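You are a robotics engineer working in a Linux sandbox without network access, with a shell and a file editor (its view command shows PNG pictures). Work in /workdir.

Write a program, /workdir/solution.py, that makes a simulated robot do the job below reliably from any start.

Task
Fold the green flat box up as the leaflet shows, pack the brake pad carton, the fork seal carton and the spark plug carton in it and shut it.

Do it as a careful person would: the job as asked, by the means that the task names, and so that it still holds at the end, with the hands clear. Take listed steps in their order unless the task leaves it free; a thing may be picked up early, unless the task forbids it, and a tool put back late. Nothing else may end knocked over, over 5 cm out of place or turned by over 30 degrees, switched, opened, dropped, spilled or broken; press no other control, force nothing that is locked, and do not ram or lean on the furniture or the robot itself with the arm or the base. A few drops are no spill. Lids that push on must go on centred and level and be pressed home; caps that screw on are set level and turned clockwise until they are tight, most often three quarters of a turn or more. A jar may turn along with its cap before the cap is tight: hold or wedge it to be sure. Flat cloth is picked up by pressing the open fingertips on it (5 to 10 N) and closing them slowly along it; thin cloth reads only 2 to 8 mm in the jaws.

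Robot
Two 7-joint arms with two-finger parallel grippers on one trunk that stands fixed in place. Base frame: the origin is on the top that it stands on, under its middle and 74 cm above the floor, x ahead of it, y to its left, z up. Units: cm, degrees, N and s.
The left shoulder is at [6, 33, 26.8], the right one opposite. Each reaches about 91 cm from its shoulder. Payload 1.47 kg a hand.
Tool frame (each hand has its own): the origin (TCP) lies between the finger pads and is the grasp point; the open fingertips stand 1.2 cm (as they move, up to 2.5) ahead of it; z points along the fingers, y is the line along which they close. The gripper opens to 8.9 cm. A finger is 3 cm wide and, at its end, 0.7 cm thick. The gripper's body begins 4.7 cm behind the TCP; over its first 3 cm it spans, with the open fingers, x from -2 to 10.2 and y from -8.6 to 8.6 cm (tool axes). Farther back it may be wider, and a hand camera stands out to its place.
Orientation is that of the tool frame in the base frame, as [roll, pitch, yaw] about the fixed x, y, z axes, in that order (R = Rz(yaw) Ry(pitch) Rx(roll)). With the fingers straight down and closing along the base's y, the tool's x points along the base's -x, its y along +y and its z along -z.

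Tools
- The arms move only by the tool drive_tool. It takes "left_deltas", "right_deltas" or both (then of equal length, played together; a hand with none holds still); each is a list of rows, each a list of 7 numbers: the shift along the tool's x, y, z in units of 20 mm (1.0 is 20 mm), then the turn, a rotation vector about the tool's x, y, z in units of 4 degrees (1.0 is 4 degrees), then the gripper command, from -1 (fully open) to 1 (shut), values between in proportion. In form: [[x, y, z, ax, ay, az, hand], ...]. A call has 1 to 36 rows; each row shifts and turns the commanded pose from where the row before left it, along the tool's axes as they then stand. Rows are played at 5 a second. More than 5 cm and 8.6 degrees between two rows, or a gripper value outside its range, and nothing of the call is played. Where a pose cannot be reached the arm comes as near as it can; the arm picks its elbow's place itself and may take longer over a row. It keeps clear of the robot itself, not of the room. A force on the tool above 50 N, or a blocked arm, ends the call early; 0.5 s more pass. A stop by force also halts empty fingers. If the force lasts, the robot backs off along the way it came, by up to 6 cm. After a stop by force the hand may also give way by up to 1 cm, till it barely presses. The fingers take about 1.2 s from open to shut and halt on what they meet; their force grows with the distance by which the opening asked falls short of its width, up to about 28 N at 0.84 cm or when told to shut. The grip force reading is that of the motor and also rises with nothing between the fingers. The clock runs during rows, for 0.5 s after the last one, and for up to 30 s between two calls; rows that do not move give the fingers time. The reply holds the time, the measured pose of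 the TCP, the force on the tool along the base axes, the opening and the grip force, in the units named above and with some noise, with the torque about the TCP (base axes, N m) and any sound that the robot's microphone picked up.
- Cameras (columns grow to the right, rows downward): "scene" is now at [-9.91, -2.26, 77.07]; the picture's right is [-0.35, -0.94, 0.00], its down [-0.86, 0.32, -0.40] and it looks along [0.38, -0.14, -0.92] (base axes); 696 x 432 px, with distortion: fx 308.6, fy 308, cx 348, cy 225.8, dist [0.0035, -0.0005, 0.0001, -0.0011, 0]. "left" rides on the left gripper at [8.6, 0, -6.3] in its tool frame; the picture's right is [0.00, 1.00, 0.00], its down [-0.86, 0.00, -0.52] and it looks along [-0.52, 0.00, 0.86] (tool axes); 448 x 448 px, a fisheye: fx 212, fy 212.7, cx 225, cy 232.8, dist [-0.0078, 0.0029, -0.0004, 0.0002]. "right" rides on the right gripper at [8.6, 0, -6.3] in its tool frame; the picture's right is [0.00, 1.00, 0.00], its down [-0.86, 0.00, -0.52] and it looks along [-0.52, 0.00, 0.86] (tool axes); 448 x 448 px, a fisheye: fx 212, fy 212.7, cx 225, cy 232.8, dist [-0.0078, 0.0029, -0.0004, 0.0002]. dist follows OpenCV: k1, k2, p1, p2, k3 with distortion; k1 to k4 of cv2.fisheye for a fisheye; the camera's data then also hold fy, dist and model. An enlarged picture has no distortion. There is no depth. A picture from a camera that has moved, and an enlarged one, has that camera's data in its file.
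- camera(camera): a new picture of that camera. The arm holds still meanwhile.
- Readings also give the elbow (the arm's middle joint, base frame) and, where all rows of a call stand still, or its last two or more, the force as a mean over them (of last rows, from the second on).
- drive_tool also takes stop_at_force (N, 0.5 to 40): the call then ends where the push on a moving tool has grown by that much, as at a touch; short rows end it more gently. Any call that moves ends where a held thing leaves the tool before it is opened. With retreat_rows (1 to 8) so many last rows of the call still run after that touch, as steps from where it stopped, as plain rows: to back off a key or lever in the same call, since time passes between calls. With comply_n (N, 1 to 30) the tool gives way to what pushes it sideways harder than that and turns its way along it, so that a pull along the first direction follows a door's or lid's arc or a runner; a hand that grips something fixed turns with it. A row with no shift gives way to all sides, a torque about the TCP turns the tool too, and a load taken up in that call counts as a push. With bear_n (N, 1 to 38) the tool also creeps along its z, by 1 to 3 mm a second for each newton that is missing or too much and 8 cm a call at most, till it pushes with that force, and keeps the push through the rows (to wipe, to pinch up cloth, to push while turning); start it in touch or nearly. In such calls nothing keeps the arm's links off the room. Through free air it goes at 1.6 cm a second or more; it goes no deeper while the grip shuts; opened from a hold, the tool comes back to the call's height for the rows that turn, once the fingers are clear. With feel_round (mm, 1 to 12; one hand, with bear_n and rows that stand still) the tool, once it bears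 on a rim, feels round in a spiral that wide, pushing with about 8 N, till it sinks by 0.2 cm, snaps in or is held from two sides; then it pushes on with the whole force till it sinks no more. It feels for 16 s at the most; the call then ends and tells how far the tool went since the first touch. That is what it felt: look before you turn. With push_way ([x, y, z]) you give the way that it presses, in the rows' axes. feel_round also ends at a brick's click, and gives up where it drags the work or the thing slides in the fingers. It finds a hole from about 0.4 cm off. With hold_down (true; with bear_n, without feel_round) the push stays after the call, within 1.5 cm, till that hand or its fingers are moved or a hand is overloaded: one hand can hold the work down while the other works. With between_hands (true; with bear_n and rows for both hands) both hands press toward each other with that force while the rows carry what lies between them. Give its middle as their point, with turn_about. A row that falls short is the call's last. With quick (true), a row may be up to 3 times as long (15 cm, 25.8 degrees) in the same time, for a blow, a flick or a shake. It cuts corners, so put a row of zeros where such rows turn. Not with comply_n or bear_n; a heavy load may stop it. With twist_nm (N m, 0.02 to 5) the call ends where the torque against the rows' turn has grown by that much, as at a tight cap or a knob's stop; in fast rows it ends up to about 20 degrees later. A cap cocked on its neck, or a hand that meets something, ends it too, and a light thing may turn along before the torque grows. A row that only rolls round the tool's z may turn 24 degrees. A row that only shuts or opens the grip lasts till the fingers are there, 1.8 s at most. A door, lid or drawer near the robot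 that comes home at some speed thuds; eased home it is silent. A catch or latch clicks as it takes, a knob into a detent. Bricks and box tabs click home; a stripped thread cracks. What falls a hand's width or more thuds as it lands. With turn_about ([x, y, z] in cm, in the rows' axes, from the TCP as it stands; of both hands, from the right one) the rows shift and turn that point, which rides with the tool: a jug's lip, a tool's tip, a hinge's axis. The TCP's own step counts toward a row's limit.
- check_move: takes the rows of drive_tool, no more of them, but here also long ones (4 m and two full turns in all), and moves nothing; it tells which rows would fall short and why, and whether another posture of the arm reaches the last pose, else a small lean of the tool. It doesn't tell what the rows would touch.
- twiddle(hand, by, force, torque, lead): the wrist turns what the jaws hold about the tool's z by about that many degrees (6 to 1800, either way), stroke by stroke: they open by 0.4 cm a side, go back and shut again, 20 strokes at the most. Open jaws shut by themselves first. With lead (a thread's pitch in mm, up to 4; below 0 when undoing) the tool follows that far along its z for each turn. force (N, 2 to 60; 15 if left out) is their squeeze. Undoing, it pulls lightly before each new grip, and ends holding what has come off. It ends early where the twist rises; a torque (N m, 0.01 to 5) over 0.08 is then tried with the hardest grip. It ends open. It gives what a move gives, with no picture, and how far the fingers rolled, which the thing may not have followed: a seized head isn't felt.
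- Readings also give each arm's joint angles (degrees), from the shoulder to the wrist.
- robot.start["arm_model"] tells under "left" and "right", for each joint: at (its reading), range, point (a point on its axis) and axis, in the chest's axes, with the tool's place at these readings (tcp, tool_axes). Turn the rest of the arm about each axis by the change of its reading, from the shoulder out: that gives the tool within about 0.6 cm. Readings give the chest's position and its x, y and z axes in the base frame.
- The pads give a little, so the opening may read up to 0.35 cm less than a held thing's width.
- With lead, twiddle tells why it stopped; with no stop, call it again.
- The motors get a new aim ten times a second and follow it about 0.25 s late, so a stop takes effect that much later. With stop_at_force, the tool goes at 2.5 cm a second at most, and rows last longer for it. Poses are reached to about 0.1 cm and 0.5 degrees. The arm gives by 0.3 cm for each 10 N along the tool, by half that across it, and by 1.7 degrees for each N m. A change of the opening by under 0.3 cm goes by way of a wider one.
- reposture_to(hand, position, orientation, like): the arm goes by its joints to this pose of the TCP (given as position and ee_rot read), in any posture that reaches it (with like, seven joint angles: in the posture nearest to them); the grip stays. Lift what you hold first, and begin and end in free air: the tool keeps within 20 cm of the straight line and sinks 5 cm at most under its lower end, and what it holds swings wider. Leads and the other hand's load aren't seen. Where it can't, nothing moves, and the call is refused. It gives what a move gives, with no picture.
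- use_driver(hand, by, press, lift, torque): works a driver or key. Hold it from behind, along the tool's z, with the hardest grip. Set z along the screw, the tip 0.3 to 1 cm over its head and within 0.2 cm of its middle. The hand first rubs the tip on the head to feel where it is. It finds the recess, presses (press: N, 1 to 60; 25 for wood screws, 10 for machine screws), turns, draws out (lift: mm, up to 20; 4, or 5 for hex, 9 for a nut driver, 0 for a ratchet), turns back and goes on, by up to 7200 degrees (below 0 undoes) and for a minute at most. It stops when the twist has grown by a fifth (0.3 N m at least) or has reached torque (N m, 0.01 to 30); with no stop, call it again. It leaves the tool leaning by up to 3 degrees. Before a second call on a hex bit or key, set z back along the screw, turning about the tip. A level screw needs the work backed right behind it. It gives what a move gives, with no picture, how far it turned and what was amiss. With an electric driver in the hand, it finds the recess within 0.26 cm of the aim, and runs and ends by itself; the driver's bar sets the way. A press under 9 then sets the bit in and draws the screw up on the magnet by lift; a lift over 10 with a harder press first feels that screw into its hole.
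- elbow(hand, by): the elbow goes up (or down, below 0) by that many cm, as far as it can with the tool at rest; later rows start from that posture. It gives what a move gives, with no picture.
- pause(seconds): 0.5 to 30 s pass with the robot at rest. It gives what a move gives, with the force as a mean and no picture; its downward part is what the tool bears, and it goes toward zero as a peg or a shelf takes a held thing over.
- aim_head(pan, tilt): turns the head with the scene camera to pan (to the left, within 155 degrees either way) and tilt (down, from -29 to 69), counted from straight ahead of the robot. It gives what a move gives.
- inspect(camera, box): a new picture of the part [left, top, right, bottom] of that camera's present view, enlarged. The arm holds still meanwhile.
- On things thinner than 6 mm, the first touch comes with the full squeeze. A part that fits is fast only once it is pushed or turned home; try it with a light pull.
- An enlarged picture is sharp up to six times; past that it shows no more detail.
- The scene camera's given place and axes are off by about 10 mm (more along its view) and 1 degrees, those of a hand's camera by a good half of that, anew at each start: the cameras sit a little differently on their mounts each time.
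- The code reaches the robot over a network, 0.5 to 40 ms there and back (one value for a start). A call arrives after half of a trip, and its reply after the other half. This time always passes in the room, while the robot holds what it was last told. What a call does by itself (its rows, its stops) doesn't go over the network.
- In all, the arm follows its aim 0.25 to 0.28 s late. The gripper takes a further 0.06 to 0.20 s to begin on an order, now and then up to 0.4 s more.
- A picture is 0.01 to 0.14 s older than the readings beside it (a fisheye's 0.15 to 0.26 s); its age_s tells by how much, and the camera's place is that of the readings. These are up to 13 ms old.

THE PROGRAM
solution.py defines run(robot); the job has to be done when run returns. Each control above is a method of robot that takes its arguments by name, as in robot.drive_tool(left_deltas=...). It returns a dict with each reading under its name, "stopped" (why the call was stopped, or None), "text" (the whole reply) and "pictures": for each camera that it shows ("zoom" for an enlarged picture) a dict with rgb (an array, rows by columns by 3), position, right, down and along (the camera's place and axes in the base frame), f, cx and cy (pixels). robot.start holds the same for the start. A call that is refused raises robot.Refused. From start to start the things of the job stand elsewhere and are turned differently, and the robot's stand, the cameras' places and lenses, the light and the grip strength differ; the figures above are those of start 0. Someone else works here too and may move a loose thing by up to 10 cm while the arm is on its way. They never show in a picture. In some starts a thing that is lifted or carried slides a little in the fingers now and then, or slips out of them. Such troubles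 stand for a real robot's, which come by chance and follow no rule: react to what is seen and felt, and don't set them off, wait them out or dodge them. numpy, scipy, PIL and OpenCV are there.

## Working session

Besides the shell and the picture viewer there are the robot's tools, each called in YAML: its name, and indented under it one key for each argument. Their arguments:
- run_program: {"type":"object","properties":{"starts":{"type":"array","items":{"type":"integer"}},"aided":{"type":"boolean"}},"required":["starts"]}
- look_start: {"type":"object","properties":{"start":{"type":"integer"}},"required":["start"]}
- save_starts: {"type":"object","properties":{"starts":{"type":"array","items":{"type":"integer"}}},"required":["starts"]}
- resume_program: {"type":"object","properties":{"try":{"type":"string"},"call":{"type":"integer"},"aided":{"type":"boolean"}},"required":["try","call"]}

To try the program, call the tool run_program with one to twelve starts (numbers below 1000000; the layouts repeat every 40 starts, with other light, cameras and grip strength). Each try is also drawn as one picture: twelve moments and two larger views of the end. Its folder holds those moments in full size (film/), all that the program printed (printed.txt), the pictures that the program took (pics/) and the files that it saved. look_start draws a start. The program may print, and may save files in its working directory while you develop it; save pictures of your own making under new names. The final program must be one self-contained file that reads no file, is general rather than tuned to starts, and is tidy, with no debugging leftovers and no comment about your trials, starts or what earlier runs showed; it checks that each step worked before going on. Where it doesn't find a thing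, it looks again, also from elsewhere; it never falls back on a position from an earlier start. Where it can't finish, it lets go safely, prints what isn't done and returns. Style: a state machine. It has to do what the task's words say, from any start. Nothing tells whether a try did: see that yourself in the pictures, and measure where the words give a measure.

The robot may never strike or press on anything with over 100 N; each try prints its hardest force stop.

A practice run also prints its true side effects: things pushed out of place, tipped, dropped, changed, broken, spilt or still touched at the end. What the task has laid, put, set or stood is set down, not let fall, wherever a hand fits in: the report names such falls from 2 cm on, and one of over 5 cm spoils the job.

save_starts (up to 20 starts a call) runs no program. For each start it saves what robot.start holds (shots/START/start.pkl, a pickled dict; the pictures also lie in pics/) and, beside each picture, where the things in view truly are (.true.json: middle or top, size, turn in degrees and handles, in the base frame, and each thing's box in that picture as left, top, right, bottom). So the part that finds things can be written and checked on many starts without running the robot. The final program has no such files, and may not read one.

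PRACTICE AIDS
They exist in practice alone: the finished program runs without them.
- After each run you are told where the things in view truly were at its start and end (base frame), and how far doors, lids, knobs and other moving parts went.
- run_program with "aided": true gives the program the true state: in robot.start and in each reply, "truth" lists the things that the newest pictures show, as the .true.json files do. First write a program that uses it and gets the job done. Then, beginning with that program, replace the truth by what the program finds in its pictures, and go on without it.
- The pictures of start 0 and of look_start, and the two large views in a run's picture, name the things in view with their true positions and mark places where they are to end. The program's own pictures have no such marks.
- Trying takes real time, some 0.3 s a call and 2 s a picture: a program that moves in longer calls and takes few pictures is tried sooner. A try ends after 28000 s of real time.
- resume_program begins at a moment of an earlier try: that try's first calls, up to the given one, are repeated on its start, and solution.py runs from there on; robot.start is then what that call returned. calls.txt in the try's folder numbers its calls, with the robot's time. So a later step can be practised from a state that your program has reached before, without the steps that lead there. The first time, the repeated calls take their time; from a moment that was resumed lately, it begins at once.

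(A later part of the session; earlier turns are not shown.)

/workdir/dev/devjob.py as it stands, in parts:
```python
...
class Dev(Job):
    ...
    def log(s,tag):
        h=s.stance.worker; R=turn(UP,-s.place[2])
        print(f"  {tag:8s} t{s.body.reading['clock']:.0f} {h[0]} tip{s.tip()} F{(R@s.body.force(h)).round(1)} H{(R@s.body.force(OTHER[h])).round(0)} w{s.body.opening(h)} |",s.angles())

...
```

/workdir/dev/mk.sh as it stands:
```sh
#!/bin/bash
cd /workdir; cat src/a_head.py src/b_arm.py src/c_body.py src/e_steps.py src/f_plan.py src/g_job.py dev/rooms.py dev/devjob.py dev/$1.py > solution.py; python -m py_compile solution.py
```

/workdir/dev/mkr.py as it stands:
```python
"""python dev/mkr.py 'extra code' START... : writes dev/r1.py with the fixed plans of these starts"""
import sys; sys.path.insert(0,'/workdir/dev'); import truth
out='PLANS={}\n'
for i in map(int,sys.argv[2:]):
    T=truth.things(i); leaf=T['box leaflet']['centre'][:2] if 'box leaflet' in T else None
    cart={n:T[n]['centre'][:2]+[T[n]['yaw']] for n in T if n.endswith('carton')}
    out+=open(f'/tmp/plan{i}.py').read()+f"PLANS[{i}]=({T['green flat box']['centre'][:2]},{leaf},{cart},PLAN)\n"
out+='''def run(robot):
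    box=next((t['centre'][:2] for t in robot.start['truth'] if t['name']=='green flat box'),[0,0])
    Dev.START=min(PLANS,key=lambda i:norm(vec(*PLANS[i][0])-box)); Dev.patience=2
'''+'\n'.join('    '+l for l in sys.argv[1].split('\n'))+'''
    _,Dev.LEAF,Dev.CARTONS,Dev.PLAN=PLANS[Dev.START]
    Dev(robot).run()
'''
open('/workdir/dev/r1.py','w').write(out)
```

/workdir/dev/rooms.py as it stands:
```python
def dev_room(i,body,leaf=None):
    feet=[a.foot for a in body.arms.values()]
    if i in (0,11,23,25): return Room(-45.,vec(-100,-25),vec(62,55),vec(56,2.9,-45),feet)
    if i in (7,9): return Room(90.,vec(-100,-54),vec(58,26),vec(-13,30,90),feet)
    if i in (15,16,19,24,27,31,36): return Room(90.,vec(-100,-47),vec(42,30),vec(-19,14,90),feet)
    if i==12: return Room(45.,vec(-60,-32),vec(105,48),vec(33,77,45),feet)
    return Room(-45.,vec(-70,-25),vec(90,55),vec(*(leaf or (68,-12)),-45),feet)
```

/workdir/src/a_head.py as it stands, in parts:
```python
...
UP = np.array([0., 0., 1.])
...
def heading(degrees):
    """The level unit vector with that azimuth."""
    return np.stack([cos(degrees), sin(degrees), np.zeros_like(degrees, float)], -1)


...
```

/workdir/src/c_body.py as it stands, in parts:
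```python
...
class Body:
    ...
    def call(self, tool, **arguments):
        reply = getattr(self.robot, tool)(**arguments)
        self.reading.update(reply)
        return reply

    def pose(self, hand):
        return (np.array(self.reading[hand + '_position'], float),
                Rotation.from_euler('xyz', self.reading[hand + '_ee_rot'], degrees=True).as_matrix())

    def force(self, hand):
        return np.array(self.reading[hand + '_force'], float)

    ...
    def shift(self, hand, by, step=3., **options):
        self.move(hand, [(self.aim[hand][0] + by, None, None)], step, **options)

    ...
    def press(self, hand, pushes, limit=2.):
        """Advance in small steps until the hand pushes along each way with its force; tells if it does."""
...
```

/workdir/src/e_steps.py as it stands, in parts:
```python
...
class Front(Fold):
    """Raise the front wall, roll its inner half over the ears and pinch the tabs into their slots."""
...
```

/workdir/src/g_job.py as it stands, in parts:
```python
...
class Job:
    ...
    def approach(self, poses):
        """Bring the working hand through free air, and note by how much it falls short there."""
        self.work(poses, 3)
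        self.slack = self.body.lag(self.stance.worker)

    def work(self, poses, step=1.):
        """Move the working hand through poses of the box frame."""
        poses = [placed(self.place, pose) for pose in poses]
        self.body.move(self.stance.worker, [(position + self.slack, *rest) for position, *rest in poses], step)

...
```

```bash
cd /workdir; cut -c1-190 runs/044_start8/printed.txt | head -70
```

```text
t0 #0 == clear_way right side [ 45.3 -57.2 -42. ]
   weight [-0.2 -0.1 -0.4]
t24 #14 == clear_way right side [ 45.3 -57.2 -42. ]
   weight [-0.6 -1.  -0.4]
t43 #27 == clear_way right side [ 45.3 -57.2 -42. ]
   weight [ 0.3  0.6 -0.8]
t66 #41 == slide right side [ 45.3 -57.2 -42. ]
t79 #51 == slide right side [ 38.3 -44.8 -43. ]
t87 #60 == fold right side [ 36.6 -42.6 -43. ]
  edge     t107 r tip[15.38 -0.19  0.  ] F[ 7.1 -0.7  2.2] H[-5.  0. 14.] w0.0 | [36.8, -42.9, 0.2] -43 t0 
  prised   t112 r tip[14.22 -0.21  2.55] F[10.5 -0.9  1.4] H[-7.  1. 14.] w0.0 | [36.8, -42.9, 0.2] -43 t0 RS=33
  let go   t112 r tip[16.94 -0.26  2.21] F[-0.3  0.8  0.5] H[-6.  1. 14.] w0.0 | [36.8, -42.9, 0.2] -43 t0 RS=11
  felt 55  t118 r tip[13.18  0.    3.14] F[7.4 0.5 1.7] H[-6.  1. 14.] w0.0 | [36.8, -42.9, 0.2] -43 t0 RS=50
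  lifted   t120 r tip[ 7.54 -0.06  2.58] F[5.8 1.  4.1] H[-6.  1. 14.] w0.0 | [36.8, -42.9, 0.2] -43 t0 RBE=-2 RFE=-2 RS=136
  felt 147 t129 r tip[ 7.24 -0.06  2.23] F[ 3.  -2.1  9.7] H[-5.  2. 14.] w0.0 | [36.8, -42.9, 0.2] -43 t0 RBE=-20 RFE=-20 RS=143
  left     t131 r tip[12.67 -0.13  8.68] F[-0.9  0.2  0. ] H[-5.  1. 15.] w0.0 | [36.8, -42.9, 0.2] -43 t0 RBE=-6 RFE=-6 RS=84
t131 #89 == slide left side [ 36.81 -42.79 -43.  ]
t144 #97 == fold left side [ 35.9 -42.2 -82. ]
  edge     t162 l tip[-15.06  -0.06  -0.02] F[-7.7  1.1  3.9] H[ 3. -0. 14.] w0.0 | [35.9, -42.2, 0.2] -82 t0 RBE=-6 RFE=-6 RS=84
  prised   t166 l tip[-14.35   0.03   1.98] F[-13.8   0.2   0.6] H[ 6. -0. 14.] w0.0 | [36.0, -42.4, 0.2] -82 t0 LS=25 RBE=-6 RFE=-6 RS=84
  let go   t167 l tip[-16.97  -0.11   2.42] F[0.1 0.3 0. ] H[ 7. -0. 15.] w0.0 | [36.0, -42.4, 0.2] -82 t0 LS=7 RBE=-6 RFE=-6 RS=84
  felt 55  t173 l tip[-12.89  -0.05   3.1 ] F[-10.2  -2.6   5.9] H[ 7.  0. 15.] w0.0 | [36.0, -42.4, 0.2] -82 t0 LS=52 RBE=-6 RFE=-6 RS=84
  lifted   t175 l tip[-7.2   0.01  2.78] F[-3.2 -1.2  5.1] H[ 6.  0. 14.] w0.0 | [36.0, -42.4, 0.2] -82 t0 LBE=-2 LFE=-2 LS=136 RBE=-6 RFE=-6 RS=84
  felt 147 t183 l tip[-6.92  0.    2.5 ] F[-4.2 -1.5  7.5] H[ 6.  1. 14.] w0.0 | [36.0, -42.4, 0.2] -82 t0 LBE=-13 LFE=-13 LS=141 RBE=-6 RFE=-6 RS=84
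  left     t186 l tip[-12.8   -0.01   8.81] F[0.5 0.8 0.5] H[ 6.  0. 14.] w0.0 | [36.0, -42.4, 0.2] -82 t0 LS=83 RBE=-6 RFE=-6 RS=84
t186 #124 == fold right front ear [ 35.91 -42.24 -82.  ]
  held     t205 r tip[ 6.77 -6.12  1.43] F[-0.4 -0.4  0.6] H[-1. -0.  8.] w0.0 | [35.9, -42.2, 0.2] -82 t0 LS=83 RBE=-6 RFE=145 RS=81
  left     t207 r tip[  8.07 -11.3    9.04] F[-0.7  0.1  0.3] H[2. 0. 6.] w0.0 | [35.9, -42.2, 0.2] -82 t0 LS=83 RBE=-6 RFE=83 RS=80
t207 #136 == fold right back ear [ 35.9 -42.2 -82. ]
  held     t230 r tip[6.66 5.81 1.5 ] F[-0.3  0.6  0.6] H[-3. -1.  9.] w0.0 | [35.9, -42.2, 0.2] -82 t0 LS=83 RBE=144 RFE=83 RS=82
  left     t232 r tip[ 7.84 10.82  9.16] F[ 0.5 -0.8  0.7] H[-1. -1.  9.] w0.0 | [35.9, -42.2, 0.2] -82 t0 LS=83 RBE=83 RFE=83 RS=82
t232 #150 == slide left front ear [ 35.9 -42.1 -82. ]
t249 #159 == fold left front ear [  36.2  -23.8 -142. ]
  held     t277 l tip[-6.49 -5.89  1.65] F[ 0.4 -0.7 -0.2] H[-1. -1.  9.] w0.0 | [36.2, -23.8, 0.2] -142 t0 LFE=146 LS=79 RBE=83 RFE=83 RS=82
  left     t279 l tip[ -7.84 -10.8    9.26] F[-1.1  0.5  0.6] H[ 1. -0. 10.] w0.0 | [36.2, -23.8, 0.2] -142 t0 LFE=84 LS=78 RBE=83 RFE=83 RS=82
t279 #179 == fold left back ear [  36.2  -23.8 -142. ]
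  held     t301 r tip[-6.42  5.94  1.51] F[ 0.6 -0.1 -0.2] H[-0. -0. 10.] w0.0 | [36.2, -23.9, 0.2] -142 t0 LBE=144 LFE=84 LS=82 RBE=83 RFE=83 RS=82
  left     t303 r tip[-7.63 11.02  8.98] F[-0.9  0.  -0.1] H[-1.  0. 10.] w0.0 | [36.2, -23.9, 0.2] -142 t0 LBE=83 LFE=84 LS=81 RBE=83 RFE=83 RS=82
t303 #193 == fold front wall [  36.1  -23.8 -142. ]
  edge     t327 r tip[  0.21 -18.79  -0.01] F[ 1.6 -6.4  3.3] H[ 0.  2. 14.] w0.0 | [36.1, -23.8, 0.2] -142 t0 LBE=83 LFE=84 LS=81 RBE=83 RFE=83 RS=82
  prised   t331 r tip[  0.15 -16.1    4.9 ] F[ 1.2 -0.4 -0.5] H[ 0.  2. 15.] w0.0 | [36.1, -23.8, 0.2] -142 t0 LBE=83 LFE=84 LS=81 RBE=83 RFE=83 RS=82
  let go   t332 r tip[  0.11 -21.44   4.87] F[ 0.5 -0.2  1.5] H[-0.  2. 14.] w0.0 | [36.1, -23.8, 0.2] -142 t0 LBE=83 LFE=84 LS=81 RBE=83 RFE=83 RS=82
  felt 55  t340 r tip[ -0.08 -14.26   7.01] F[ 0.1 -0.1  0.5] H[ 0.  2. 14.] w0.0 | [36.1, -23.8, 0.2] -142 t0 LBE=83 LFE=84 LS=81 RBE=83 RFE=83 RS=82
  edge     t346 r tip[ -0.06 -18.85   0.01] F[-0.1 -4.7  3.2] H[ 1.  3. 15.] w0.0 | [36.1, -23.8, 0.2] -142 t0 LBE=83 LFE=84 LS=81 RBE=83 RFE=83 RS=82
  prised   t350 r tip[  0.04 -16.24   4.93] F[ 0.4 -0.6  0.9] H[ 1.  3. 14.] w0.0 | [36.1, -23.9, 0.2] -142 t0 LBE=83 LFE=84 LS=81 RBE=83 RFE=83 RS=82
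  let go   t352 r tip[  0.08 -21.34   4.91] F[-1.3  0.1  0.6] H[ 0.  2. 14.] w0.0 | [36.1, -23.9, 0.2] -142 t0 LBE=83 LFE=84 LS=81 RBE=83 RFE=83 RS=82
  felt 55  t359 r tip[ -0.15 -14.11   7.12] F[-0.6  0.7  0. ] H[ 0.  2. 14.] w0.0 | [36.1, -23.9, 0.2] -142 t0 LBE=83 LFE=84 LS=81 RBE=82 RFE=83 RS=82
  edge     t365 r tip[ -0.16 -18.89  -0.01] F[ 0.5 -3.9  2.4] H[ 1.  1. 15.] w0.0 | [36.1, -23.9, 0.2] -142 t0 LBE=83 LFE=84 LS=81 RBE=82 RFE=83 RS=82
  prised   t369 r tip[ -0.13 -16.21   4.98] F[-0.3  0.9  0.4] H[ 0.  1. 15.] w0.0 | [36.1, -23.9, 0.2] -142 t0 LBE=83 LFE=84 LS=81 RBE=82 RFE=83 RS=82
  let go   t370 r tip[ -0.12 -21.19   5.19] F[0.1 0.1 0.4] H[-0.  4. 15.] w0.0 | [36.1, -23.9, 0.2] -142 t0 LBE=83 LFE=84 LS=81 RBE=82 RFE=83 RS=82
  felt 55  t377 r tip[  0.1  -14.22   6.99] F[-0.1 -1.1  0.1] H[ 0.  3. 15.] w0.0 | [36.1, -23.9, 0.2] -142 t0 LBE=83 LFE=84 LS=81 RBE=82 RFE=83 RS=82
fold: the front wall did not come off the table
t380 #248 == fold front wall [  36.13  -23.84 -142.  ]
  edge     t401 r tip[ -0.08 -18.74   0.01] F[-0.4 -5.8  3.1] H[-1.  2. 15.] w0.0 | [36.0, -23.7, 0.2] -142 t0 LBE=82 LFE=84 LS=81 RBE=82 RFE=83 RS=82
  prised   t405 r tip[ -0.05 -16.14   4.91] F[-0.3 -0.2 -0.1] H[-1.  5. 14.] w0.0 | [36.0, -23.7, 0.2] -142 t0 LBE=82 LFE=84 LS=81 RBE=82 RFE=83 RS=82
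  let go   t406 r tip[ -0.11 -21.18   4.85] F[ 0.   0.  -0.4] H[ 1.  5. 13.] w0.0 | [36.0, -23.7, 0.2] -142 t0 LBE=82 LFE=84 LS=81 RBE=82 RFE=83 RS=82
  felt 55  t413 r tip[  0.13 -14.33   7.21] F[-0.4 -0.2 -0.3] H[ 0.  4. 15.] w0.0 | [36.0, -23.7, 0.2] -142 t0 LBE=82 LFE=84 LS=81 RBE=82 RFE=83 RS=82
  edge     t420 r tip[  0.27 -18.87  -0.01] F[ 0.6 -6.3  2.7] H[ 1.  3. 14.] w0.0 | [36.0, -23.7, 0.2] -142 t0 LBE=82 LFE=84 LS=81 RBE=82 RFE=83 RS=82
  prised   t424 r tip[  0.28 -16.01   4.99] F[-0.3 -0.4  0.5] H[-0.  3. 14.] w0.0 | [36.0, -23.7, 0.2] -142 t0 LBE=82 LFE=84 LS=81 RBE=82 RFE=83 RS=82
  let go   t425 r tip[  0.4  -21.37   5.2 ] F[ 0.8 -0.1 -0.6] H[ 0.  4. 13.] w0.0 | [36.0, -23.7, 0.2] -142 t0 LBE=82 LFE=84 LS=81 RBE=82 RFE=83 RS=82
  felt 55  t433 r tip[  0.03 -14.22   6.85] F[ 0.3  0.3 -0.4] H[ 0.  3. 14.] w0.0 | [36.0, -23.7, 0.2] -142 t0 LBE=82 LFE=84 LS=81 RBE=82 RFE=83 RS=82
  edge     t438 r tip[ -0.31 -18.88  -0.02] F[ 0.4 -5.8  4.4] H[ 0.  3. 14.] w0.0 | [36.0, -23.7, 0.2] -142 t0 LBE=82 LFE=84 LS=81 RBE=82 RFE=83 RS=82
  prised   t442 r tip[ -0.25 -16.1    4.89] F[-0.4  0.  -0.3] H[-1.  3. 14.] w0.0 | [36.0, -23.7, 0.2] -142 t0 LBE=82 LFE=84 LS=81 RBE=82 RFE=83 RS=82
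  let go   t443 r tip[ -0.06 -21.4    4.77] F[ 0.  -0.6  0.2] H[ 0.  3. 14.] w0.0 | [36.0, -23.7, 0.2] -142 t0 LBE=82 LFE=84 LS=81 RBE=82 RFE=83 RS=82
  felt 55  t451 r tip[ -0.01 -14.2    7.13] F[ 0.  -0.1  0. ] H[ 0.  3. 14.] w0.0 | [36.0, -23.7, 0.2] -142 t0 LBE=82 LFE=84 LS=81 RBE=82 RFE=83 RS=82
fold: the front wall did not come off the table
t454 #304 == fold front wall [  36.05  -23.67 -142.  ]
  edge     t469 r tip[  0.05 -18.75  -0.01] F[ 2.6 -5.   3. ] H[ 0.  5. 15.] w0.0 | [35.9, -23.6, 0.2] -142 t0 LBE=82 LFE=84 LS=81 RBE=82 RFE=83 RS=82
  prised   t473 r tip[  0.08 -15.83   4.93] F[0.1 0.2 0. ] H[-1.  5. 16.] w0.0 | [35.9, -23.6, 0.2] -142 t0 LBE=82 LFE=84 LS=81 RBE=82 RFE=83 RS=82
  let go   t474 r tip[  0.15 -21.25   4.79] F[-0.5 -0.8  0.5] H[-1.  1. 15.] w0.0 | [35.9, -23.6, 0.2] -142 t0 LBE=82 LFE=84 LS=81 RBE=82 RFE=83 RS=82
```

View /workdir/runs/044_start8/film.png

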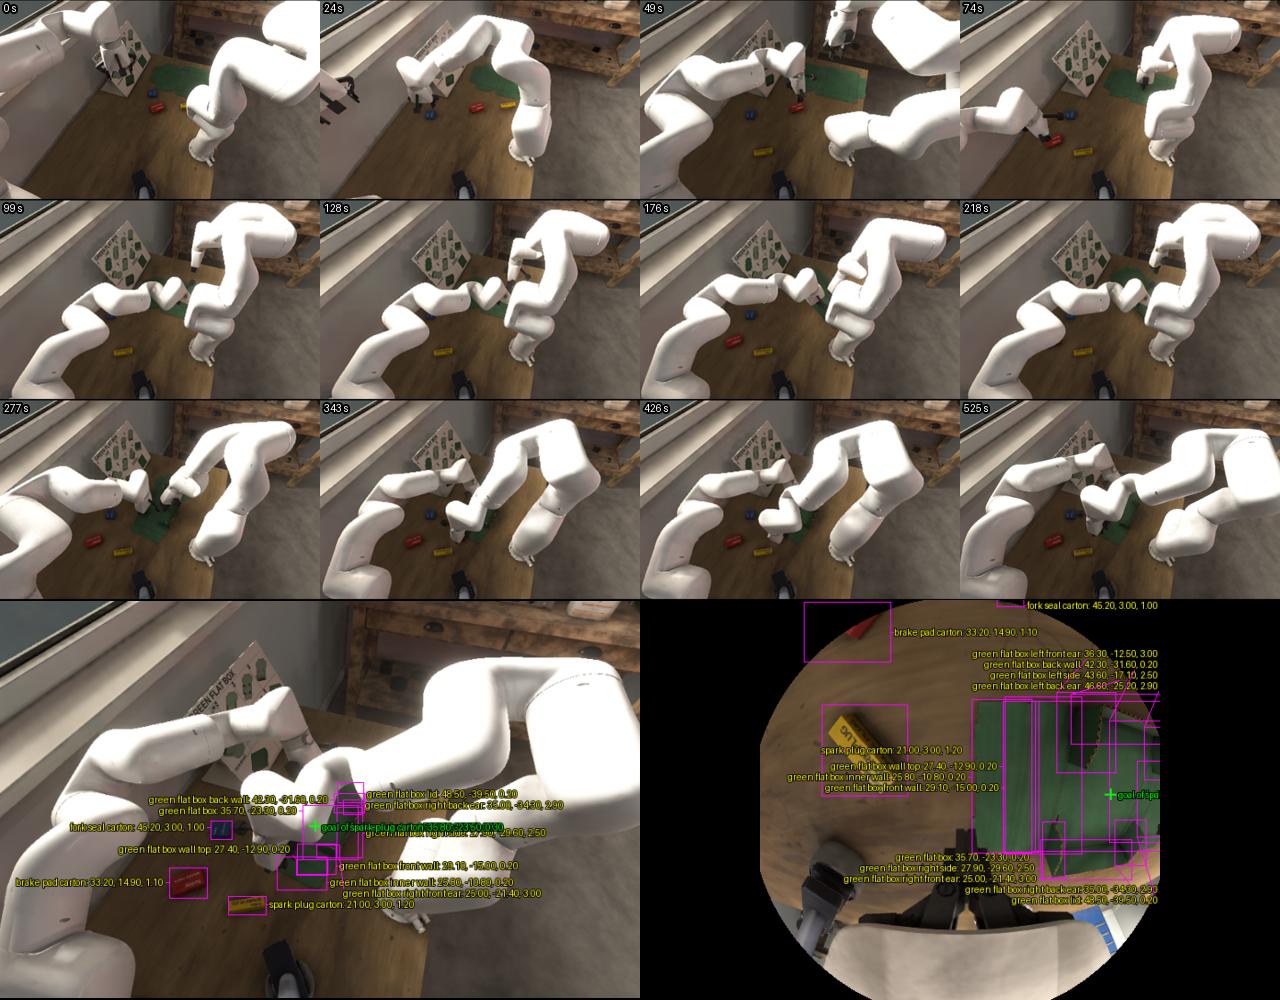

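```bash
cd /workdir; cat dev/b1.py; cat dev/probe.py; cat dev/mkp.sh
```

```text
def start_bite(self,job):
    body, hand, variant = job.body, job.stance.worker, job.stance.variant
    inward, sideways = -heading(self.out + job.place[2]), heading(self.out + job.place[2] + 90)
    job.approach([self.pose(variant, self.length + 1.2, z, 0) for z in (CLEAR, 0.7)])
    job.work([self.pose(variant, self.length + 1.2, -0.25, 0)])
    body.press(hand, [(-UP, 3)])
    body.shift(hand, 1.2 * inward, 0.5)
    return body,hand,variant,inward,sideways
def bite_a(self,job):
    body,hand,variant,inward,sideways=start_bite(self,job)
    body.press(hand, [(-UP, 3), (inward, self.grip*0.7)]); job.log('edge')
    p0=body.aim[hand][0]; R=body.aim[hand][1]; l0=body.lag(hand)
    pts=[self.arc(a,self.length)-self.arc(0,self.length) for a in np.r_[0,0,0,np.linspace(0,self.prise[-1],12),[self.prise[-1]]*3]]
    r=body.call('drive_tool',**{hand+'_deltas':body.rows(hand,[(p0+z*UP-x*inward,R,0.) for x,z in pts])},bear_n=self.grip,push_way=(inward@R).tolist())
    job.log('beared'); print('   ',r['text'].split('\n')[-1][:200], body.lag(hand), l0)
    body.aim[hand]=body.pose(hand); body.shift(hand,-1.5*inward); job.log('let go')
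def bite_b(self,job):
    body,hand,variant,inward,sideways=start_bite(self,job)
    body.press(hand, [(-UP, 3), (inward, self.grip)]); job.log('edge')
    an=np.linspace(0,self.prise[-1],6)
    for last, angle in zip(an,an[1:]):
        x, z = self.arc(angle, self.length) - self.arc(last, self.length)
        radial = inward * cos(last) - UP * sin(last)
        more=np.clip((self.grip+body.force(hand)@radial)/20,-0.1,0.3)
        body.shift(hand, z * UP - (x-more) * inward, 0.6); job.log(f'{angle:.0f}')
    body.shift(hand,-2.5*inward); job.log('let go')
class B(Dev):
    def log(s,tag):
        h=s.stance.worker; R=turn(UP,-s.place[2]-s.step.out); s.place=s.at('green flat box'); t=s.tip()-s.step.crease
        print(f"  {tag:6s} t{s.body.reading['clock']:.0f} x{t@heading(s.step.out)-TIP-s.step.length:.2f} z{t[2]:.2f} F{(R@s.body.force(h)).round(0)} H{(R@s.body.force(OTHER[h])).round(0)}",s.place[:2],s.T['green flat box '+s.step.name].get('now'))
def run(robot):
    j=B(robot); B.MAXTIME=500; B.START=0; B.PLAN=[1]; j.survey(); lay=0 if j.place[0]<28 else 25
    m=ticket(f'b1_{lay}')%2; print('method','ab'[m])
    for n in ('LS','RS','LLW','RLW') if lay==0 else ('LS','RS','LLW','L'):
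        j.step=step=next(x for x in ALL if short(x.name)==n)
        if n=='L': step.hold[2]=CARD
        j.let_go(); j.stance=st=j.choose(step); holder=OTHER[st.worker]
        j.body.travel({holder:st.hold_posture,st.worker:st.posture}); j.look(HANDS)
        j.bear_on(holder,fingers_at(to_base(j.place,step.hold),st.hold),step.weight,-step.brace*heading(j.place[2]+step.away)); j.held=holder,step.hold
        print(n,st.worker,'hold z-parts',st.hold[2]); j.slack=np.zeros(3); (bite_a,bite_b)[m](step,j)
    j.let_go()
np.set_printoptions(precision=2, suppress=True, linewidth=220)
class St: pass
class P:
    n=0
    def __init__(s,robot):
        s.body=s.b=Body(robot); s.T={}; s.note(robot.start); call=s.b.call; s.stance=St(); s.slack=np.zeros(3)
        def c(tool,**k):
            r=call(tool,**k); s.note(r); s.n+=1
            if s.n>300: raise SystemExit('too many calls')
            if r.get('stopped'): print('   STOP',r['stopped'][11:80])
            if r.get('sound'): print('   SOUND',r['sound'])
            return r
        s.b.call=c; s.locate()
    def note(s,r):
        for t in r.get('truth') or []: s.T[t['name']]=t
    def locate(s):
        t=s.T['green flat box']; s.place=vec(*t['centre'][:2],t['yaw'])
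    def placed(s,p): return to_base(s.place,p[0]),turn(UP,s.place[2])@p[1],p[2]
    def go(s,h,poses,step=1.,add=0,**k):
        return s.b.move(h,[(q[0]+add,q[1],q[2]) for q in map(s.placed,poses)],step,**k)
    def work(s,poses,step=1.): return s.go(s.stance.worker,poses,step,s.slack)
    def tip(s,h=None):
        h=h or s.stance.worker; p,R=s.b.pose(h); return from_base(s.place,p+R[:,2]*finger_length(s.b.opening(h)))
    def jump(s,h,pose):
        p,R,w=s.placed(pose); arm=s.b.arms[h]; q,miss=arm.solve(p,R,arm.guess(p,R)); s.b.swing(h,q); s.b.move(h,[(p,R,w)])
    def see(s,h,side=90,at=(0,5,36)):
        R=attitude(side,31,side+180); s.jump(h,(vec(*at)-8.6*R[:,0]+6.3*R[:,2],R,None)); s.b.call('camera',camera=h); s.locate()
    def hold(s,h,at,R,F=22):
        drop=1.5*abs(R[2,0])+TIP*abs(R[2,1]); s.jump(h,fingers_at(vec(*at)+UP*CLEAR,R))
        s.go(h,[fingers_at(vec(*at)+UP*(drop+0.5),R)],3); s.go(h,[fingers_at(vec(*at)+UP*(drop-0.4),R)]); s.b.press(h,[(-UP,F),((1,0,0),0),((0,1,0),0)])
    def angles(s):
        b=s.T['green flat box']; ab=lambda n:''.join(w[0] for w in n[15:].split()).upper()
        return f"{b['centre']} {b['yaw']:.0f} t{b['tilt']} "+' '.join(f"{ab(n)}={t['now']:.0f}" for n,t in sorted(s.T.items()) if 'now' in t and abs(t['now'])>0.9)
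    def log(s,tag):
        h=s.stance.worker; R=turn(UP,-s.place[2])
        print(f"{tag:9s} t{s.b.reading['clock']:.0f} tip{s.tip()} F{(R@s.b.force(h)).round(1)} H{(R@s.b.force(OTHER[h])).round(0)} w{s.b.opening(h)} |",s.angles())
#!/bin/bash
cd /workdir; cat src/a_head.py src/b_arm.py src/c_body.py src/e_steps.py dev/probe.py dev/$1.py > solution.py; python -m py_compile solution.py
```

```bash
cd /workdir; export OMP_NUM_THREADS=1 OPENBLAS_NUM_THREADS=1
sed -n 188,196p runs/044_start8/calls.txt | cut -c1-150
cat > /tmp/x1.py <<'EOF'
def bite(self, job):
    body, hand, variant = job.body, job.stance.worker, job.stance.variant
    inward = -heading(self.out + job.place[2])
    job.approach([self.pose(variant, self.length + 1.2, 0.6, 0)])
    job.work([self.pose(variant, self.length + 1.2, -0.2, 0)], 0.3)
    body.press(hand, [(-UP, 3)])
    for k in range(12):
        body.shift(hand, 0.3 * inward, 0.4); job.log(f'in {k}')
        if -body.force(hand)@inward>11: break
    for k in range(6):
        body.shift(hand, 0.25 * UP, 0.4); job.log(f'up {k}')
    body.shift(hand, -3 * inward); job.log('off')
    job.body.call('camera',camera=hand)
    raise SystemExit('end')
Front.bite=bite
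Dev.DONE='LS RS LFE RFE LBE RBE'.split()
EOF
python dev/mkr.py "$(cat /tmp/x1.py)" 8; dev/mk.sh r1
```

```text
188 291.3 s drive_tool
189 292.0 s drive_tool
190 293.4 s drive_tool
191 296.2 s drive_tool
192 300.7 s pause
193 302.6 s drive_tool
194 304.7 s drive_tool
195 306.7 s reposture_to
196 308.5 s reposture_to
```

resume_program:
  try: "044_start8"
  call: 193
  aided: true

```text
start 8: the program crashed; ended at 361 s after 32 calls; force stops 0; side effects: none; picture: runs/045_start8/film.png
truly, at the start (base frame, cm): green flat box middle [45.3, -57.2, 0.2], turned -42.0 degrees; brake pad carton middle [38.1, -23.2, 1.1], turned 88.0 degrees; green flat box inside top [45.4, -57.1, 0.3], turned -42.0 degrees; fork seal carton middle [49.4, -25.4, 1.0], turned -25.0 degrees; spark plug carton middle [31.3, -40.5, 1.2], turned 74.0 degrees; green flat box inner wall middle [34.6, -69.1, 0.2], turned to 0.0 degrees (shut 90.0, open 0.0); green flat box left front ear middle [29.2, -57.1, 0.2], turned to -0.0 degrees (shut 90.0, open 0.0); green flat box wall top middle [36.4, -67.1, 0.2], turned to -0.0 degrees (shut 90.0, open 0.0); green flat box front wall middle [38.2, -65.1, 0.2], turned to -0.0 degrees (shut 90.0, open 0.0); box leaflet middle [75.3, -17.6, 13.3], turned -45.0 degrees; green flat box left lid wing middle [51.1, -34.3, 0.2], turned to 0.0 degrees (shut 90.0, open 0.0); green flat box left side middle [36.3, -49.1, 0.2], turned to 0.0 degrees (shut 90.0, open 0.0); green flat box right front ear middle [47.0, -73.3, 0.2], turned to -0.0 degrees (shut 90.0, open 0.0); green flat box left back ear middle [43.4, -41.3, 0.2], turned to 0.0 degrees (shut 90.0, open 0.0); green flat box lid flap middle [65.6, -34.8, 0.2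], turned to 0.0 degrees (shut 90.0, open 0.0)
truly, at the end (base frame, cm): green flat box middle [36.0, -42.2, 0.2], turned -82.0 degrees; brake pad carton middle [33.3, 14.9, 1.1], turned 88.0 degrees; green flat box inside top [36.1, -42.2, 0.3], turned -82.0 degrees; fork seal carton middle [45.3, 3.1, 1.0], turned -25.0 degrees; spark plug carton middle [21.0, 3.0, 1.2], turned 74.0 degrees; green flat box left side middle [34.4, -30.3, 0.2], turned to 2.1 degrees (shut 90.0, open 0.0); green flat box left back ear middle [44.8, -28.9, 0.3], turned to 0.6 degrees (shut 90.0, open 0.0); green flat box left front ear middle [23.7, -31.7, 0.3], turned to 0.2 degrees (shut 90.0, open 0.0); green flat box left lid wing middle [55.3, -28.5, 0.2], turned to 0.0 degrees (shut 90.0, open 0.0); green flat box back wall middle [46.5, -40.8, 0.2], turned to 0.0 degrees (shut 90.0, open 0.0); green flat box front wall middle [25.5, -43.6, 0.2], turned to 0.0 degrees (shut 90.0, open 0.0); green flat box lid middle [56.4, -39.5, 0.2], turned to -0.0 degrees (shut 90.0, open 0.0); green flat box wall top middle [22.8, -44.0, 0.2], turned to 0.0 degrees (shut 90.0, open 0.0); green flat box inner wall middle [20.1, -44.4, 0.2], turned to 0.0 degrees (shut 90.0, open 0.0); green flat box right front ear middle [28.8, -50.4, 2.9], turned to 82.5 degrees (shut 90.0, open 0.0); green flat box right back ear middle [45.0, -48.4, 2.9], turned to 82.6 degrees (shut 90.0, open 0.0)
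truly, parts that move: green flat box inner wall turns from 90 (shut) to 0 (open) degrees: 0 at the start, 0 to 0 on the way, 0 at the end; green flat box left front ear turns from 90 (shut) to 0 (open) degrees: -0 at the start, -0 to 0.3 on the way, 0.2 at the end; green flat box wall top turns from 90 (shut) to 0 (open) degrees: -0 at the start, -0 to -0 on the way, 0 at the end; green flat box front wall turns from 90 (shut) to 0 (open) degrees: -0 at the start, -0 to 0.2 on the way, 0 at the end; green flat box left lid wing turns from 90 (shut) to 0 (open) degrees: 0 at the start, 0 to 0 on the way, 0 at the end; green flat box left side turns from 90 (shut) to 0 (open) degrees: 0 at the start, 0 to 2.2 on the way, 2.1 at the end; green flat box right front ear turns from 90 (shut) to 0 (open) degrees: -0 at the start, -20.7 to 143.6 on the way, 82.5 at the end; green flat box left back ear turns from 90 (shut) to 0 (open) degrees: 0 at the start, 0 to 0.7 on the way, 0.6 at the end
t305 #3 == slide front wall [ 36.  -42.2 -82. ]
t320 #11 == slide front wall [ 36.  -42.2 -82. ]
t334 #18 == slide front wall [ 36.  -42.2 -82. ]
t348 #25 == slide front wall [ 36.  -42.2 -82. ]
loop
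```

```bash
cd /workdir; export OMP_NUM_THREADS=1 OPENBLAS_NUM_THREADS=1
sed -i "s/Dev.DONE='LS RS LFE/Dev.DONE='RS RS LS LFE/" /tmp/x1.py
python dev/mkr.py "$(cat /tmp/x1.py)" 8; dev/mk.sh r1
```

```text
(no output)
```

resume_program:
  try: "044_start8"
  call: 193
  aided: true

```text
start 8: the program crashed; ended at 376 s after 54 calls; force stops 2, the hardest at 57 N; side effects: order box is still touched; picture: runs/046_start8/film.png
truly, at the start (base frame, cm): green flat box middle [45.3, -57.2, 0.2], turned -42.0 degrees; brake pad carton middle [38.1, -23.2, 1.1], turned 88.0 degrees; green flat box inside top [45.4, -57.1, 0.3], turned -42.0 degrees; fork seal carton middle [49.4, -25.4, 1.0], turned -25.0 degrees; spark plug carton middle [31.3, -40.5, 1.2], turned 74.0 degrees; green flat box inner wall middle [34.6, -69.1, 0.2], turned to 0.0 degrees (shut 90.0, open 0.0); green flat box left front ear middle [29.2, -57.1, 0.2], turned to -0.0 degrees (shut 90.0, open 0.0); green flat box wall top middle [36.4, -67.1, 0.2], turned to -0.0 degrees (shut 90.0, open 0.0); green flat box front wall middle [38.2, -65.1, 0.2], turned to -0.0 degrees (shut 90.0, open 0.0); box leaflet middle [75.3, -17.6, 13.3], turned -45.0 degrees; green flat box left lid wing middle [51.1, -34.3, 0.2], turned to 0.0 degrees (shut 90.0, open 0.0); green flat box left side middle [36.3, -49.1, 0.2], turned to 0.0 degrees (shut 90.0, open 0.0); green flat box right front ear middle [47.0, -73.3, 0.2], turned to -0.0 degrees (shut 90.0, open 0.0); green flat box left back ear middle [43.4, -41.3, 0.2], turned to 0.0 degrees (shut 90.0, open 0.0); green flat box lid flap middle [65.6, -34.8, 0.2], turned to 0.0 degrees (shut 90.0, open 0.0)
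truly, at the end (base frame, cm): green flat box middle [36.4, -23.9, 0.2], turned -142.0 degrees; brake pad carton middle [33.3, 14.9, 1.1], turned 88.0 degrees; green flat box inside top [36.5, -24.0, 0.3], turned -142.0 degrees; fork seal carton middle [45.3, 3.1, 1.0], turned -25.0 degrees; spark plug carton middle [21.0, 3.0, 1.2], turned 74.0 degrees; green flat box inner wall middle [26.6, -11.2, 0.3], turned to 0.8 degrees (shut 90.0, open 0.0); green flat box back wall middle [42.9, -32.2, 0.2], turned to 0.1 degrees (shut 90.0, open 0.0); green flat box wall top middle [28.3, -13.3, 0.2], turned to 0.7 degrees (shut 90.0, open 0.0); green flat box right back ear middle [35.7, -34.7, 2.8], turned to 82.4 degrees (shut 90.0, open 0.0); green flat box front wall middle [29.9, -15.5, 0.2], turned to 0.2 degrees (shut 90.0, open 0.0); green flat box right side middle [28.6, -29.9, 2.6], turned to 84.6 degrees (shut 90.0, open 0.0); green flat box left side middle [46.0, -16.5, 0.2], turned to 2.3 degrees (shut 90.0, open 0.0); green flat box left back ear middle [52.4, -24.8, 0.3], turned to 1.0 degrees (shut 90.0, open 0.0); green flat box right front ear middle [25.9, -21.6, 2.8], turned to 82.3 degrees (shut 90.0, open 0.0); green flat box left front ear middle [39.4, -8.0, 0.3], turned to 0.2 degrees (shut 90.0, open 0.0); green flat box lid middle [49.0, -40.2, 0.2], turned to -0.0 degrees (shut 90.0, open 0.0)
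truly, parts that move: green flat box inner wall turns from 90 (shut) to 0 (open) degrees: 0 at the start, 0 to 4.5 on the way, 0.8 at the end; green flat box left front ear turns from 90 (shut) to 0 (open) degrees: -0 at the start, -0 to 0.2 on the way, 0.2 at the end; green flat box wall top turns from 90 (shut) to 0 (open) degrees: -0 at the start, -0 to 4.8 on the way, 0.7 at the end; green flat box front wall turns from 90 (shut) to 0 (open) degrees: -0 at the start, -0 to 4.1 on the way, 0.2 at the end; green flat box left lid wing turns from 90 (shut) to 0 (open) degrees: 0 at the start, 0 to 0 on the way, 0 at the end; green flat box left side turns from 90 (shut) to 0 (open) degrees: 0 at the start, 0 to 2.3 on the way, 2.3 at the end; green flat box right front ear turns from 90 (shut) to 0 (open) degrees: -0 at the start, -0 to 82.5 on the way, 82.3 at the end; green flat box left back ear turns from 90 (shut) to 0 (open) degrees: 0 at the start, 0 to 1 on the way, 1 at the end
-82. ]
t334 #18 == fold front wall [  36.3  -23.8 -142. ]
   STOP ft hand): the force on the tool passed its limit at 55 N (the readings are
fold: the left arm was stopped on its way: stopped (left hand): the force on the tool passed its limit at 55 N (the readings are from after the stop) (hand on the other arm); the commanded pose is now the measured one
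t337 #19 == fold front wall [  36.3  -23.8 -142. ]
  in 0     t366 r tip[ -0.15 -20.02  -0.02] F[ 1.3 -2.8  3.8] H[ 1.  4. 14.] w0.02 | [36.3, -23.8, 0.2] -142 t0 LBE=1 LS=2 RBE=82 RFE=82 RS=85
  in 1     t367 r tip[ -0.18 -19.72   0.  ] F[-0.6 -1.8  3. ] H[ 1.  4. 13.] w0.02 | [36.3, -23.8, 0.2] -142 t0 LBE=1 LS=2 RBE=82 RFE=82 RS=85
  in 2     t367 r tip[ -0.15 -19.4    0.  ] F[ 0.1 -2.2  3.1] H[ 1.  4. 14.] w0.02 | [36.3, -23.8, 0.2] -142 t0 LBE=1 LS=2 RBE=82 RFE=82 RS=85
  in 3     t368 r tip[ -0.1  -19.03  -0.02] F[ 0.1 -0.2  0.4] H[ 0.  3. 14.] w0.02 | [36.3, -23.8, 0.2] -142 t0 LBE=1 LS=2 RBE=82 RFE=82 RS=85
  in 4     t369 r tip[ -0.13 -18.9    0.  ] F[-0.8 -4.7 -0.2] H[ 1.  3. 14.] w0.02 | [36.3, -23.8, 0.2] -142 t0 LBE=1 LS=2 RBE=82 RFE=82 RS=85
  in 5     t370 r tip[ -0.13 -18.86  -0.01] F[ 2.  -8.4  2.7] H[ 0.  4. 14.] w0.02 | [36.3, -23.8, 0.2] -142 t0 LBE=1 LS=2 RBE=82 RFE=82 RS=85
  in 6     t371 r tip[ -0.11 -18.7    0.01] F[ -1.  -11.4   0.5] H[ 1.  5. 12.] w0.02 | [36.4, -23.8, 0.2] -142 t0 LBE=1 LS=2 RBE=82 RFE=82 RS=85
  up 0     t371 r tip[ -0.11 -18.68   0.19] F[ -0.1 -10.1  -0.2] H[ 0.  5. 12.] w0.02 | [36.4, -23.9, 0.2] -142 t0 LBE=1 LS=2 RBE=82 RFE=82 RS=85
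  up 1     t372 r tip[ -0.12 -18.65   0.51] F[  0.2 -10.1   0. ] H[ 1.  5. 13.] w0.02 | [36.4, -23.9, 0.2] -142 t0 FW=2 IW=2 LBE=1 LS=2 RBE=82 RFE=82 RS=85 WT=2
  up 2     t373 r tip[ -0.13 -18.62   0.68] F[ 2. -9.  0.] H[ 0.  6. 12.] w0.02 | [36.4, -23.9, 0.2] -142 t0 FW=2 IW=2 LBE=1 LS=2 RBE=82 RFE=82 RS=85 WT=2
  up 3     t374 r tip[ -0.13 -18.62   0.88] F[ 2.2 -9.5  0.5] H[ 0.  6. 12.] w0.02 | [36.4, -23.9, 0.2] -142 t0 FW=3 IW=2 LBE=1 LS=2 RBE=82 RFE=82 RS=85 WT=3
  up 4     t374 r tip[ -0.17 -18.58   1.14] F[  0.8 -10.    1.3] H[ 0.  6. 12.] w0.02 | [36.4, -23.9, 0.2] -142 t0 FW=3 IW=4 LBE=1 LS=2 RBE=82 RFE=82 RS=85 WT=4
  up 5     t375 r tip[ -0.18 -18.5    1.47] F[-0.  -9.1  0.5] H[ 0.  6. 14.] w0.02 | [36.4, -23.9, 0.2] -142 t0 FW=4 IW=4 LBE=1 LS=2 RBE=82 RFE=82 RS=85 WT=5
  off      t376 r tip[ -0.29 -20.95   1.48] F[-0.2 -0.2  0. ] H[ 0.  5. 14.] w0.02 | [36.4, -23.9, 0.2] -142 t0 LBE=1 LS=2 RBE=82 RFE=82 RS=85
end
```

```bash
cd /workdir; cut -c1-230 runs/046_start8/printed.txt | head -14; sed -n 193,222p runs/046_start8/calls.txt | tr '\n' ';'; ls runs/046_start8 runs/046_start8/film
```

```text
t305 #3 == slide front wall [ 36.  -42.2 -82. ]
   STOP row 3 (left hand): the force on the tool passed its limit at 57 N (the rea
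slide: stopped in row 3 (left hand): the force on the tool passed its limit at 57 N (the readings are from after the stop) (hand on the other arm); the commanded pose is now the measured one
t322 #11 == slide front wall [ 36.  -42.2 -82. ]
t334 #18 == fold front wall [  36.3  -23.8 -142. ]
   STOP ft hand): the force on the tool passed its limit at 55 N (the readings are
fold: the left arm was stopped on its way: stopped (left hand): the force on the tool passed its limit at 55 N (the readings are from after the stop) (hand on the other arm); the commanded pose is now the measured one
t337 #19 == fold front wall [  36.3  -23.8 -142. ]
  in 0     t366 r tip[ -0.15 -20.02  -0.02] F[ 1.3 -2.8  3.8] H[ 1.  4. 14.] w0.02 | [36.3, -23.8, 0.2] -142 t0 LBE=1 LS=2 RBE=82 RFE=82 RS=85
  in 1     t367 r tip[ -0.18 -19.72   0.  ] F[-0.6 -1.8  3. ] H[ 1.  4. 13.] w0.02 | [36.3, -23.8, 0.2] -142 t0 LBE=1 LS=2 RBE=82 RFE=82 RS=85
  in 2     t367 r tip[ -0.15 -19.4    0.  ] F[ 0.1 -2.2  3.1] H[ 1.  4. 14.] w0.02 | [36.3, -23.8, 0.2] -142 t0 LBE=1 LS=2 RBE=82 RFE=82 RS=85
  in 3     t368 r tip[ -0.1  -19.03  -0.02] F[ 0.1 -0.2  0.4] H[ 0.  3. 14.] w0.02 | [36.3, -23.8, 0.2] -142 t0 LBE=1 LS=2 RBE=82 RFE=82 RS=85
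  in 4     t369 r tip[ -0.13 -18.9    0.  ] F[-0.8 -4.7 -0.2] H[ 1.  3. 14.] w0.02 | [36.3, -23.8, 0.2] -142 t0 LBE=1 LS=2 RBE=82 RFE=82 RS=85
  in 5     t370 r tip[ -0.13 -18.86  -0.01] F[ 2.  -8.4  2.7] H[ 0.  4. 14.] w0.02 | [36.3, -23.8, 0.2] -142 t0 LBE=1 LS=2 RBE=82 RFE=82 RS=85
193 304.7 s drive_tool;194 304.8 s camera;195 304.8 s camera;196 304.9 s camera;197 306.6 s drive_tool;198 309.9 s reposture_to;199 309.9 s camera;200 313.6 s drive_tool;201 318.0 s drive_tool;202 319.8 s drive_tool;203 321.0 s drive_tool;204 321.8 s drive_tool;205 325.2 s reposture_to;206 325.2 s camera;207 328.6 s drive_tool;208 331.1 s drive_tool;209 333.1 s drive_tool;210 334.2 s drive_tool;211 334.3 s camera;212 337.1 s reposture_to;213 339.9 s reposture_to;214 341.4 s reposture_to;215 344.3 s reposture_to;216 346.3 s reposture_to;217 346.4 s camera;218 346.4 s camera;219 352.3 s drive_tool;220 353.7 s drive_tool;221 354.6 s drive_tool;222 355.6 s drive_tool;runs/046_start8:
calls.txt
film
film.png
pics
printed.txt
shot000.pkl
shot001.pkl
shot002.pkl
shot003.pkl
shot004.pkl
shot005.pkl
shot006.pkl
shot007.pkl
shot008.pkl
solution.py

runs/046_start8/film:
00_303s.png
01_303s.png
02_305s.png
03_305s.png
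04_321s.png
05_321s.png
06_340s.png
07_340s.png
08_358s.png
09_358s.png
10_376s.png
11_376s.png
```

```bash
cd /workdir; grep -n -B2 -A3 STOP runs/044_start48/printed.txt | cut -c1-170; sed -n 222,258p runs/044_start48/calls.txt | tr '\n' ';'; grep -c . runs/044_start48/printed.txt;  grep -E "edge|prised|let go" runs/044_start48/printed.txt | head -9 | cut -c1-170
```

```text
46-  let go   t354 r tip[ -0.22 -21.47   5.11] F[ 0.2 -0.3 -0.5] H[-1.  3. 15.] w0.01 | [36.1, -24.1, 0.2] -142 t0 LBE=83 LFE=86 LS=81 RBE=82 RFE=81 RS=82
47-  felt 55  t361 r tip[ -0.02 -14.29   7.14] F[ 0.6  0.1 -0.9] H[-1.  3. 14.] w0.01 | [36.1, -24.1, 0.2] -142 t0 LBE=83 LFE=86 LS=81 RBE=82 RFE=81 RS=82
48:   STOP row 3 (right hand): the force on the tool passed its limit at 50 N (the re
49-fold: stopped in row 3 (right hand): the force on the tool passed its limit at 50 N (the readings are from after the stop); the commanded pose is now the measured one
50-t368 #241 == fold front wall [  36.08  -24.07 -142.  ]
51:   STOP row 3 (right hand): the force on the tool passed its limit at 50 N (the re
52-fold: stopped in row 3 (right hand): the force on the tool passed its limit at 50 N (the readings are from after the stop); the commanded pose is now the measured one
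53-t383 #256 == fold front wall [  36.1  -24.1 -142. ]
54-  edge     t397 r tip[ -0.12 -18.82  -0.01] F[-0.5 -4.3  3. ] H[ 0.  3. 13.] w0.01 | [36.1, -24.1, 0.2] -142 t0 LBE=83 LFE=86 LS=81 RBE=82 RFE=81 RS=82
222 341.6 s pause;223 342.9 s drive_tool;224 344.0 s drive_tool;225 345.0 s drive_tool;226 345.7 s drive_tool;227 346.8 s drive_tool;228 347.5 s drive_tool;229 348.3 s drive_tool;230 349.0 s drive_tool;231 353.1 s drive_tool;232 354.1 s drive_tool;233 355.3 s drive_tool;234 357.0 s drive_tool;235 360.1 s drive_tool;236 361.1 s pause;237 362.3 s drive_tool;238 363.4 s drive_tool;239 364.8 s drive_tool;240 366.9 s drive_tool;241 368.0 s drive_tool;242 370.2 s reposture_to;243 371.0 s reposture_to;244 371.0 s camera;245 371.1 s camera;246 372.5 s drive_tool;247 373.9 s drive_tool;248 374.8 s drive_tool;249 375.7 s drive_tool;250 376.4 s drive_tool;251 377.2 s drive_tool;252 377.9 s drive_tool;253 379.0 s drive_tool;254 380.3 s drive_tool;255 381.6 s drive_tool;256 382.9 s drive_tool;257 385.1 s reposture_to;258 385.1 s camera;72
  edge     t112 r tip[15.28  0.07 -0.01] F[ 6.2 -0.8  4. ] H[-4.  1. 14.] w0.0 | [37.0, -43.4, 0.2] -43 t0 
  prised   t116 r tip[14.17  0.07  2.42] F[11.4 -1.7  0.8] H[-6.  2. 13.] w0.0 | [36.9, -43.3, 0.2] -43 t0 RS=31
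  let go   t117 r tip[17.    0.03  2.04] F[ 0.6 -0.4  0.1] H[-6.  2. 15.] w0.0 | [36.9, -43.3, 0.2] -43 t0 RS=10
  edge     t165 l tip[-15.07   0.02   0.  ] F[-6.3  0.9  4.4] H[ 4. -1. 13.] w0.0 | [36.0, -42.3, 0.2] -82 t0 RBE=-7 RFE=-7 RS=84
  prised   t169 l tip[-14.39   0.08   1.87] F[-10.7   1.   -1.1] H[ 6. -1. 12.] w0.0 | [36.1, -42.5, 0.2] -82 t0 LS=23 RBE=-7 RFE=-7 RS=84
  let go   t170 l tip[-17.02  -0.12   2.24] F[ 0.   0.  -0.6] H[ 6. -0. 13.] w0.0 | [36.1, -42.4, 0.2] -82 t0 LS=6 RBE=-7 RFE=-7 RS=84
  edge     t329 r tip[ -0.09 -18.88  -0.01] F[ 1.2 -4.5  3.4] H[-1.  3. 15.] w0.01 | [36.1, -24.1, 0.2] -142 t0 LBE=83 LFE=86 LS=81 RBE=82 RFE=81 RS=82
  prised   t334 r tip[ -0.06 -16.12   4.91] F[-0.4 -0.5 -0.6] H[ 1.  3. 15.] w0.01 | [36.1, -24.1, 0.2] -142 t0 LBE=83 LFE=86 LS=81 RBE=82 RFE=81 RS=82
  let go   t334 r tip[  0.05 -21.34   4.85] F[ 0.6 -0.4  0.6] H[-0.  2. 15.] w0.01 | [36.1, -24.1, 0.2] -142 t0 LBE=83 LFE=86 LS=81 RBE=82 RFE=81 RS=82
```

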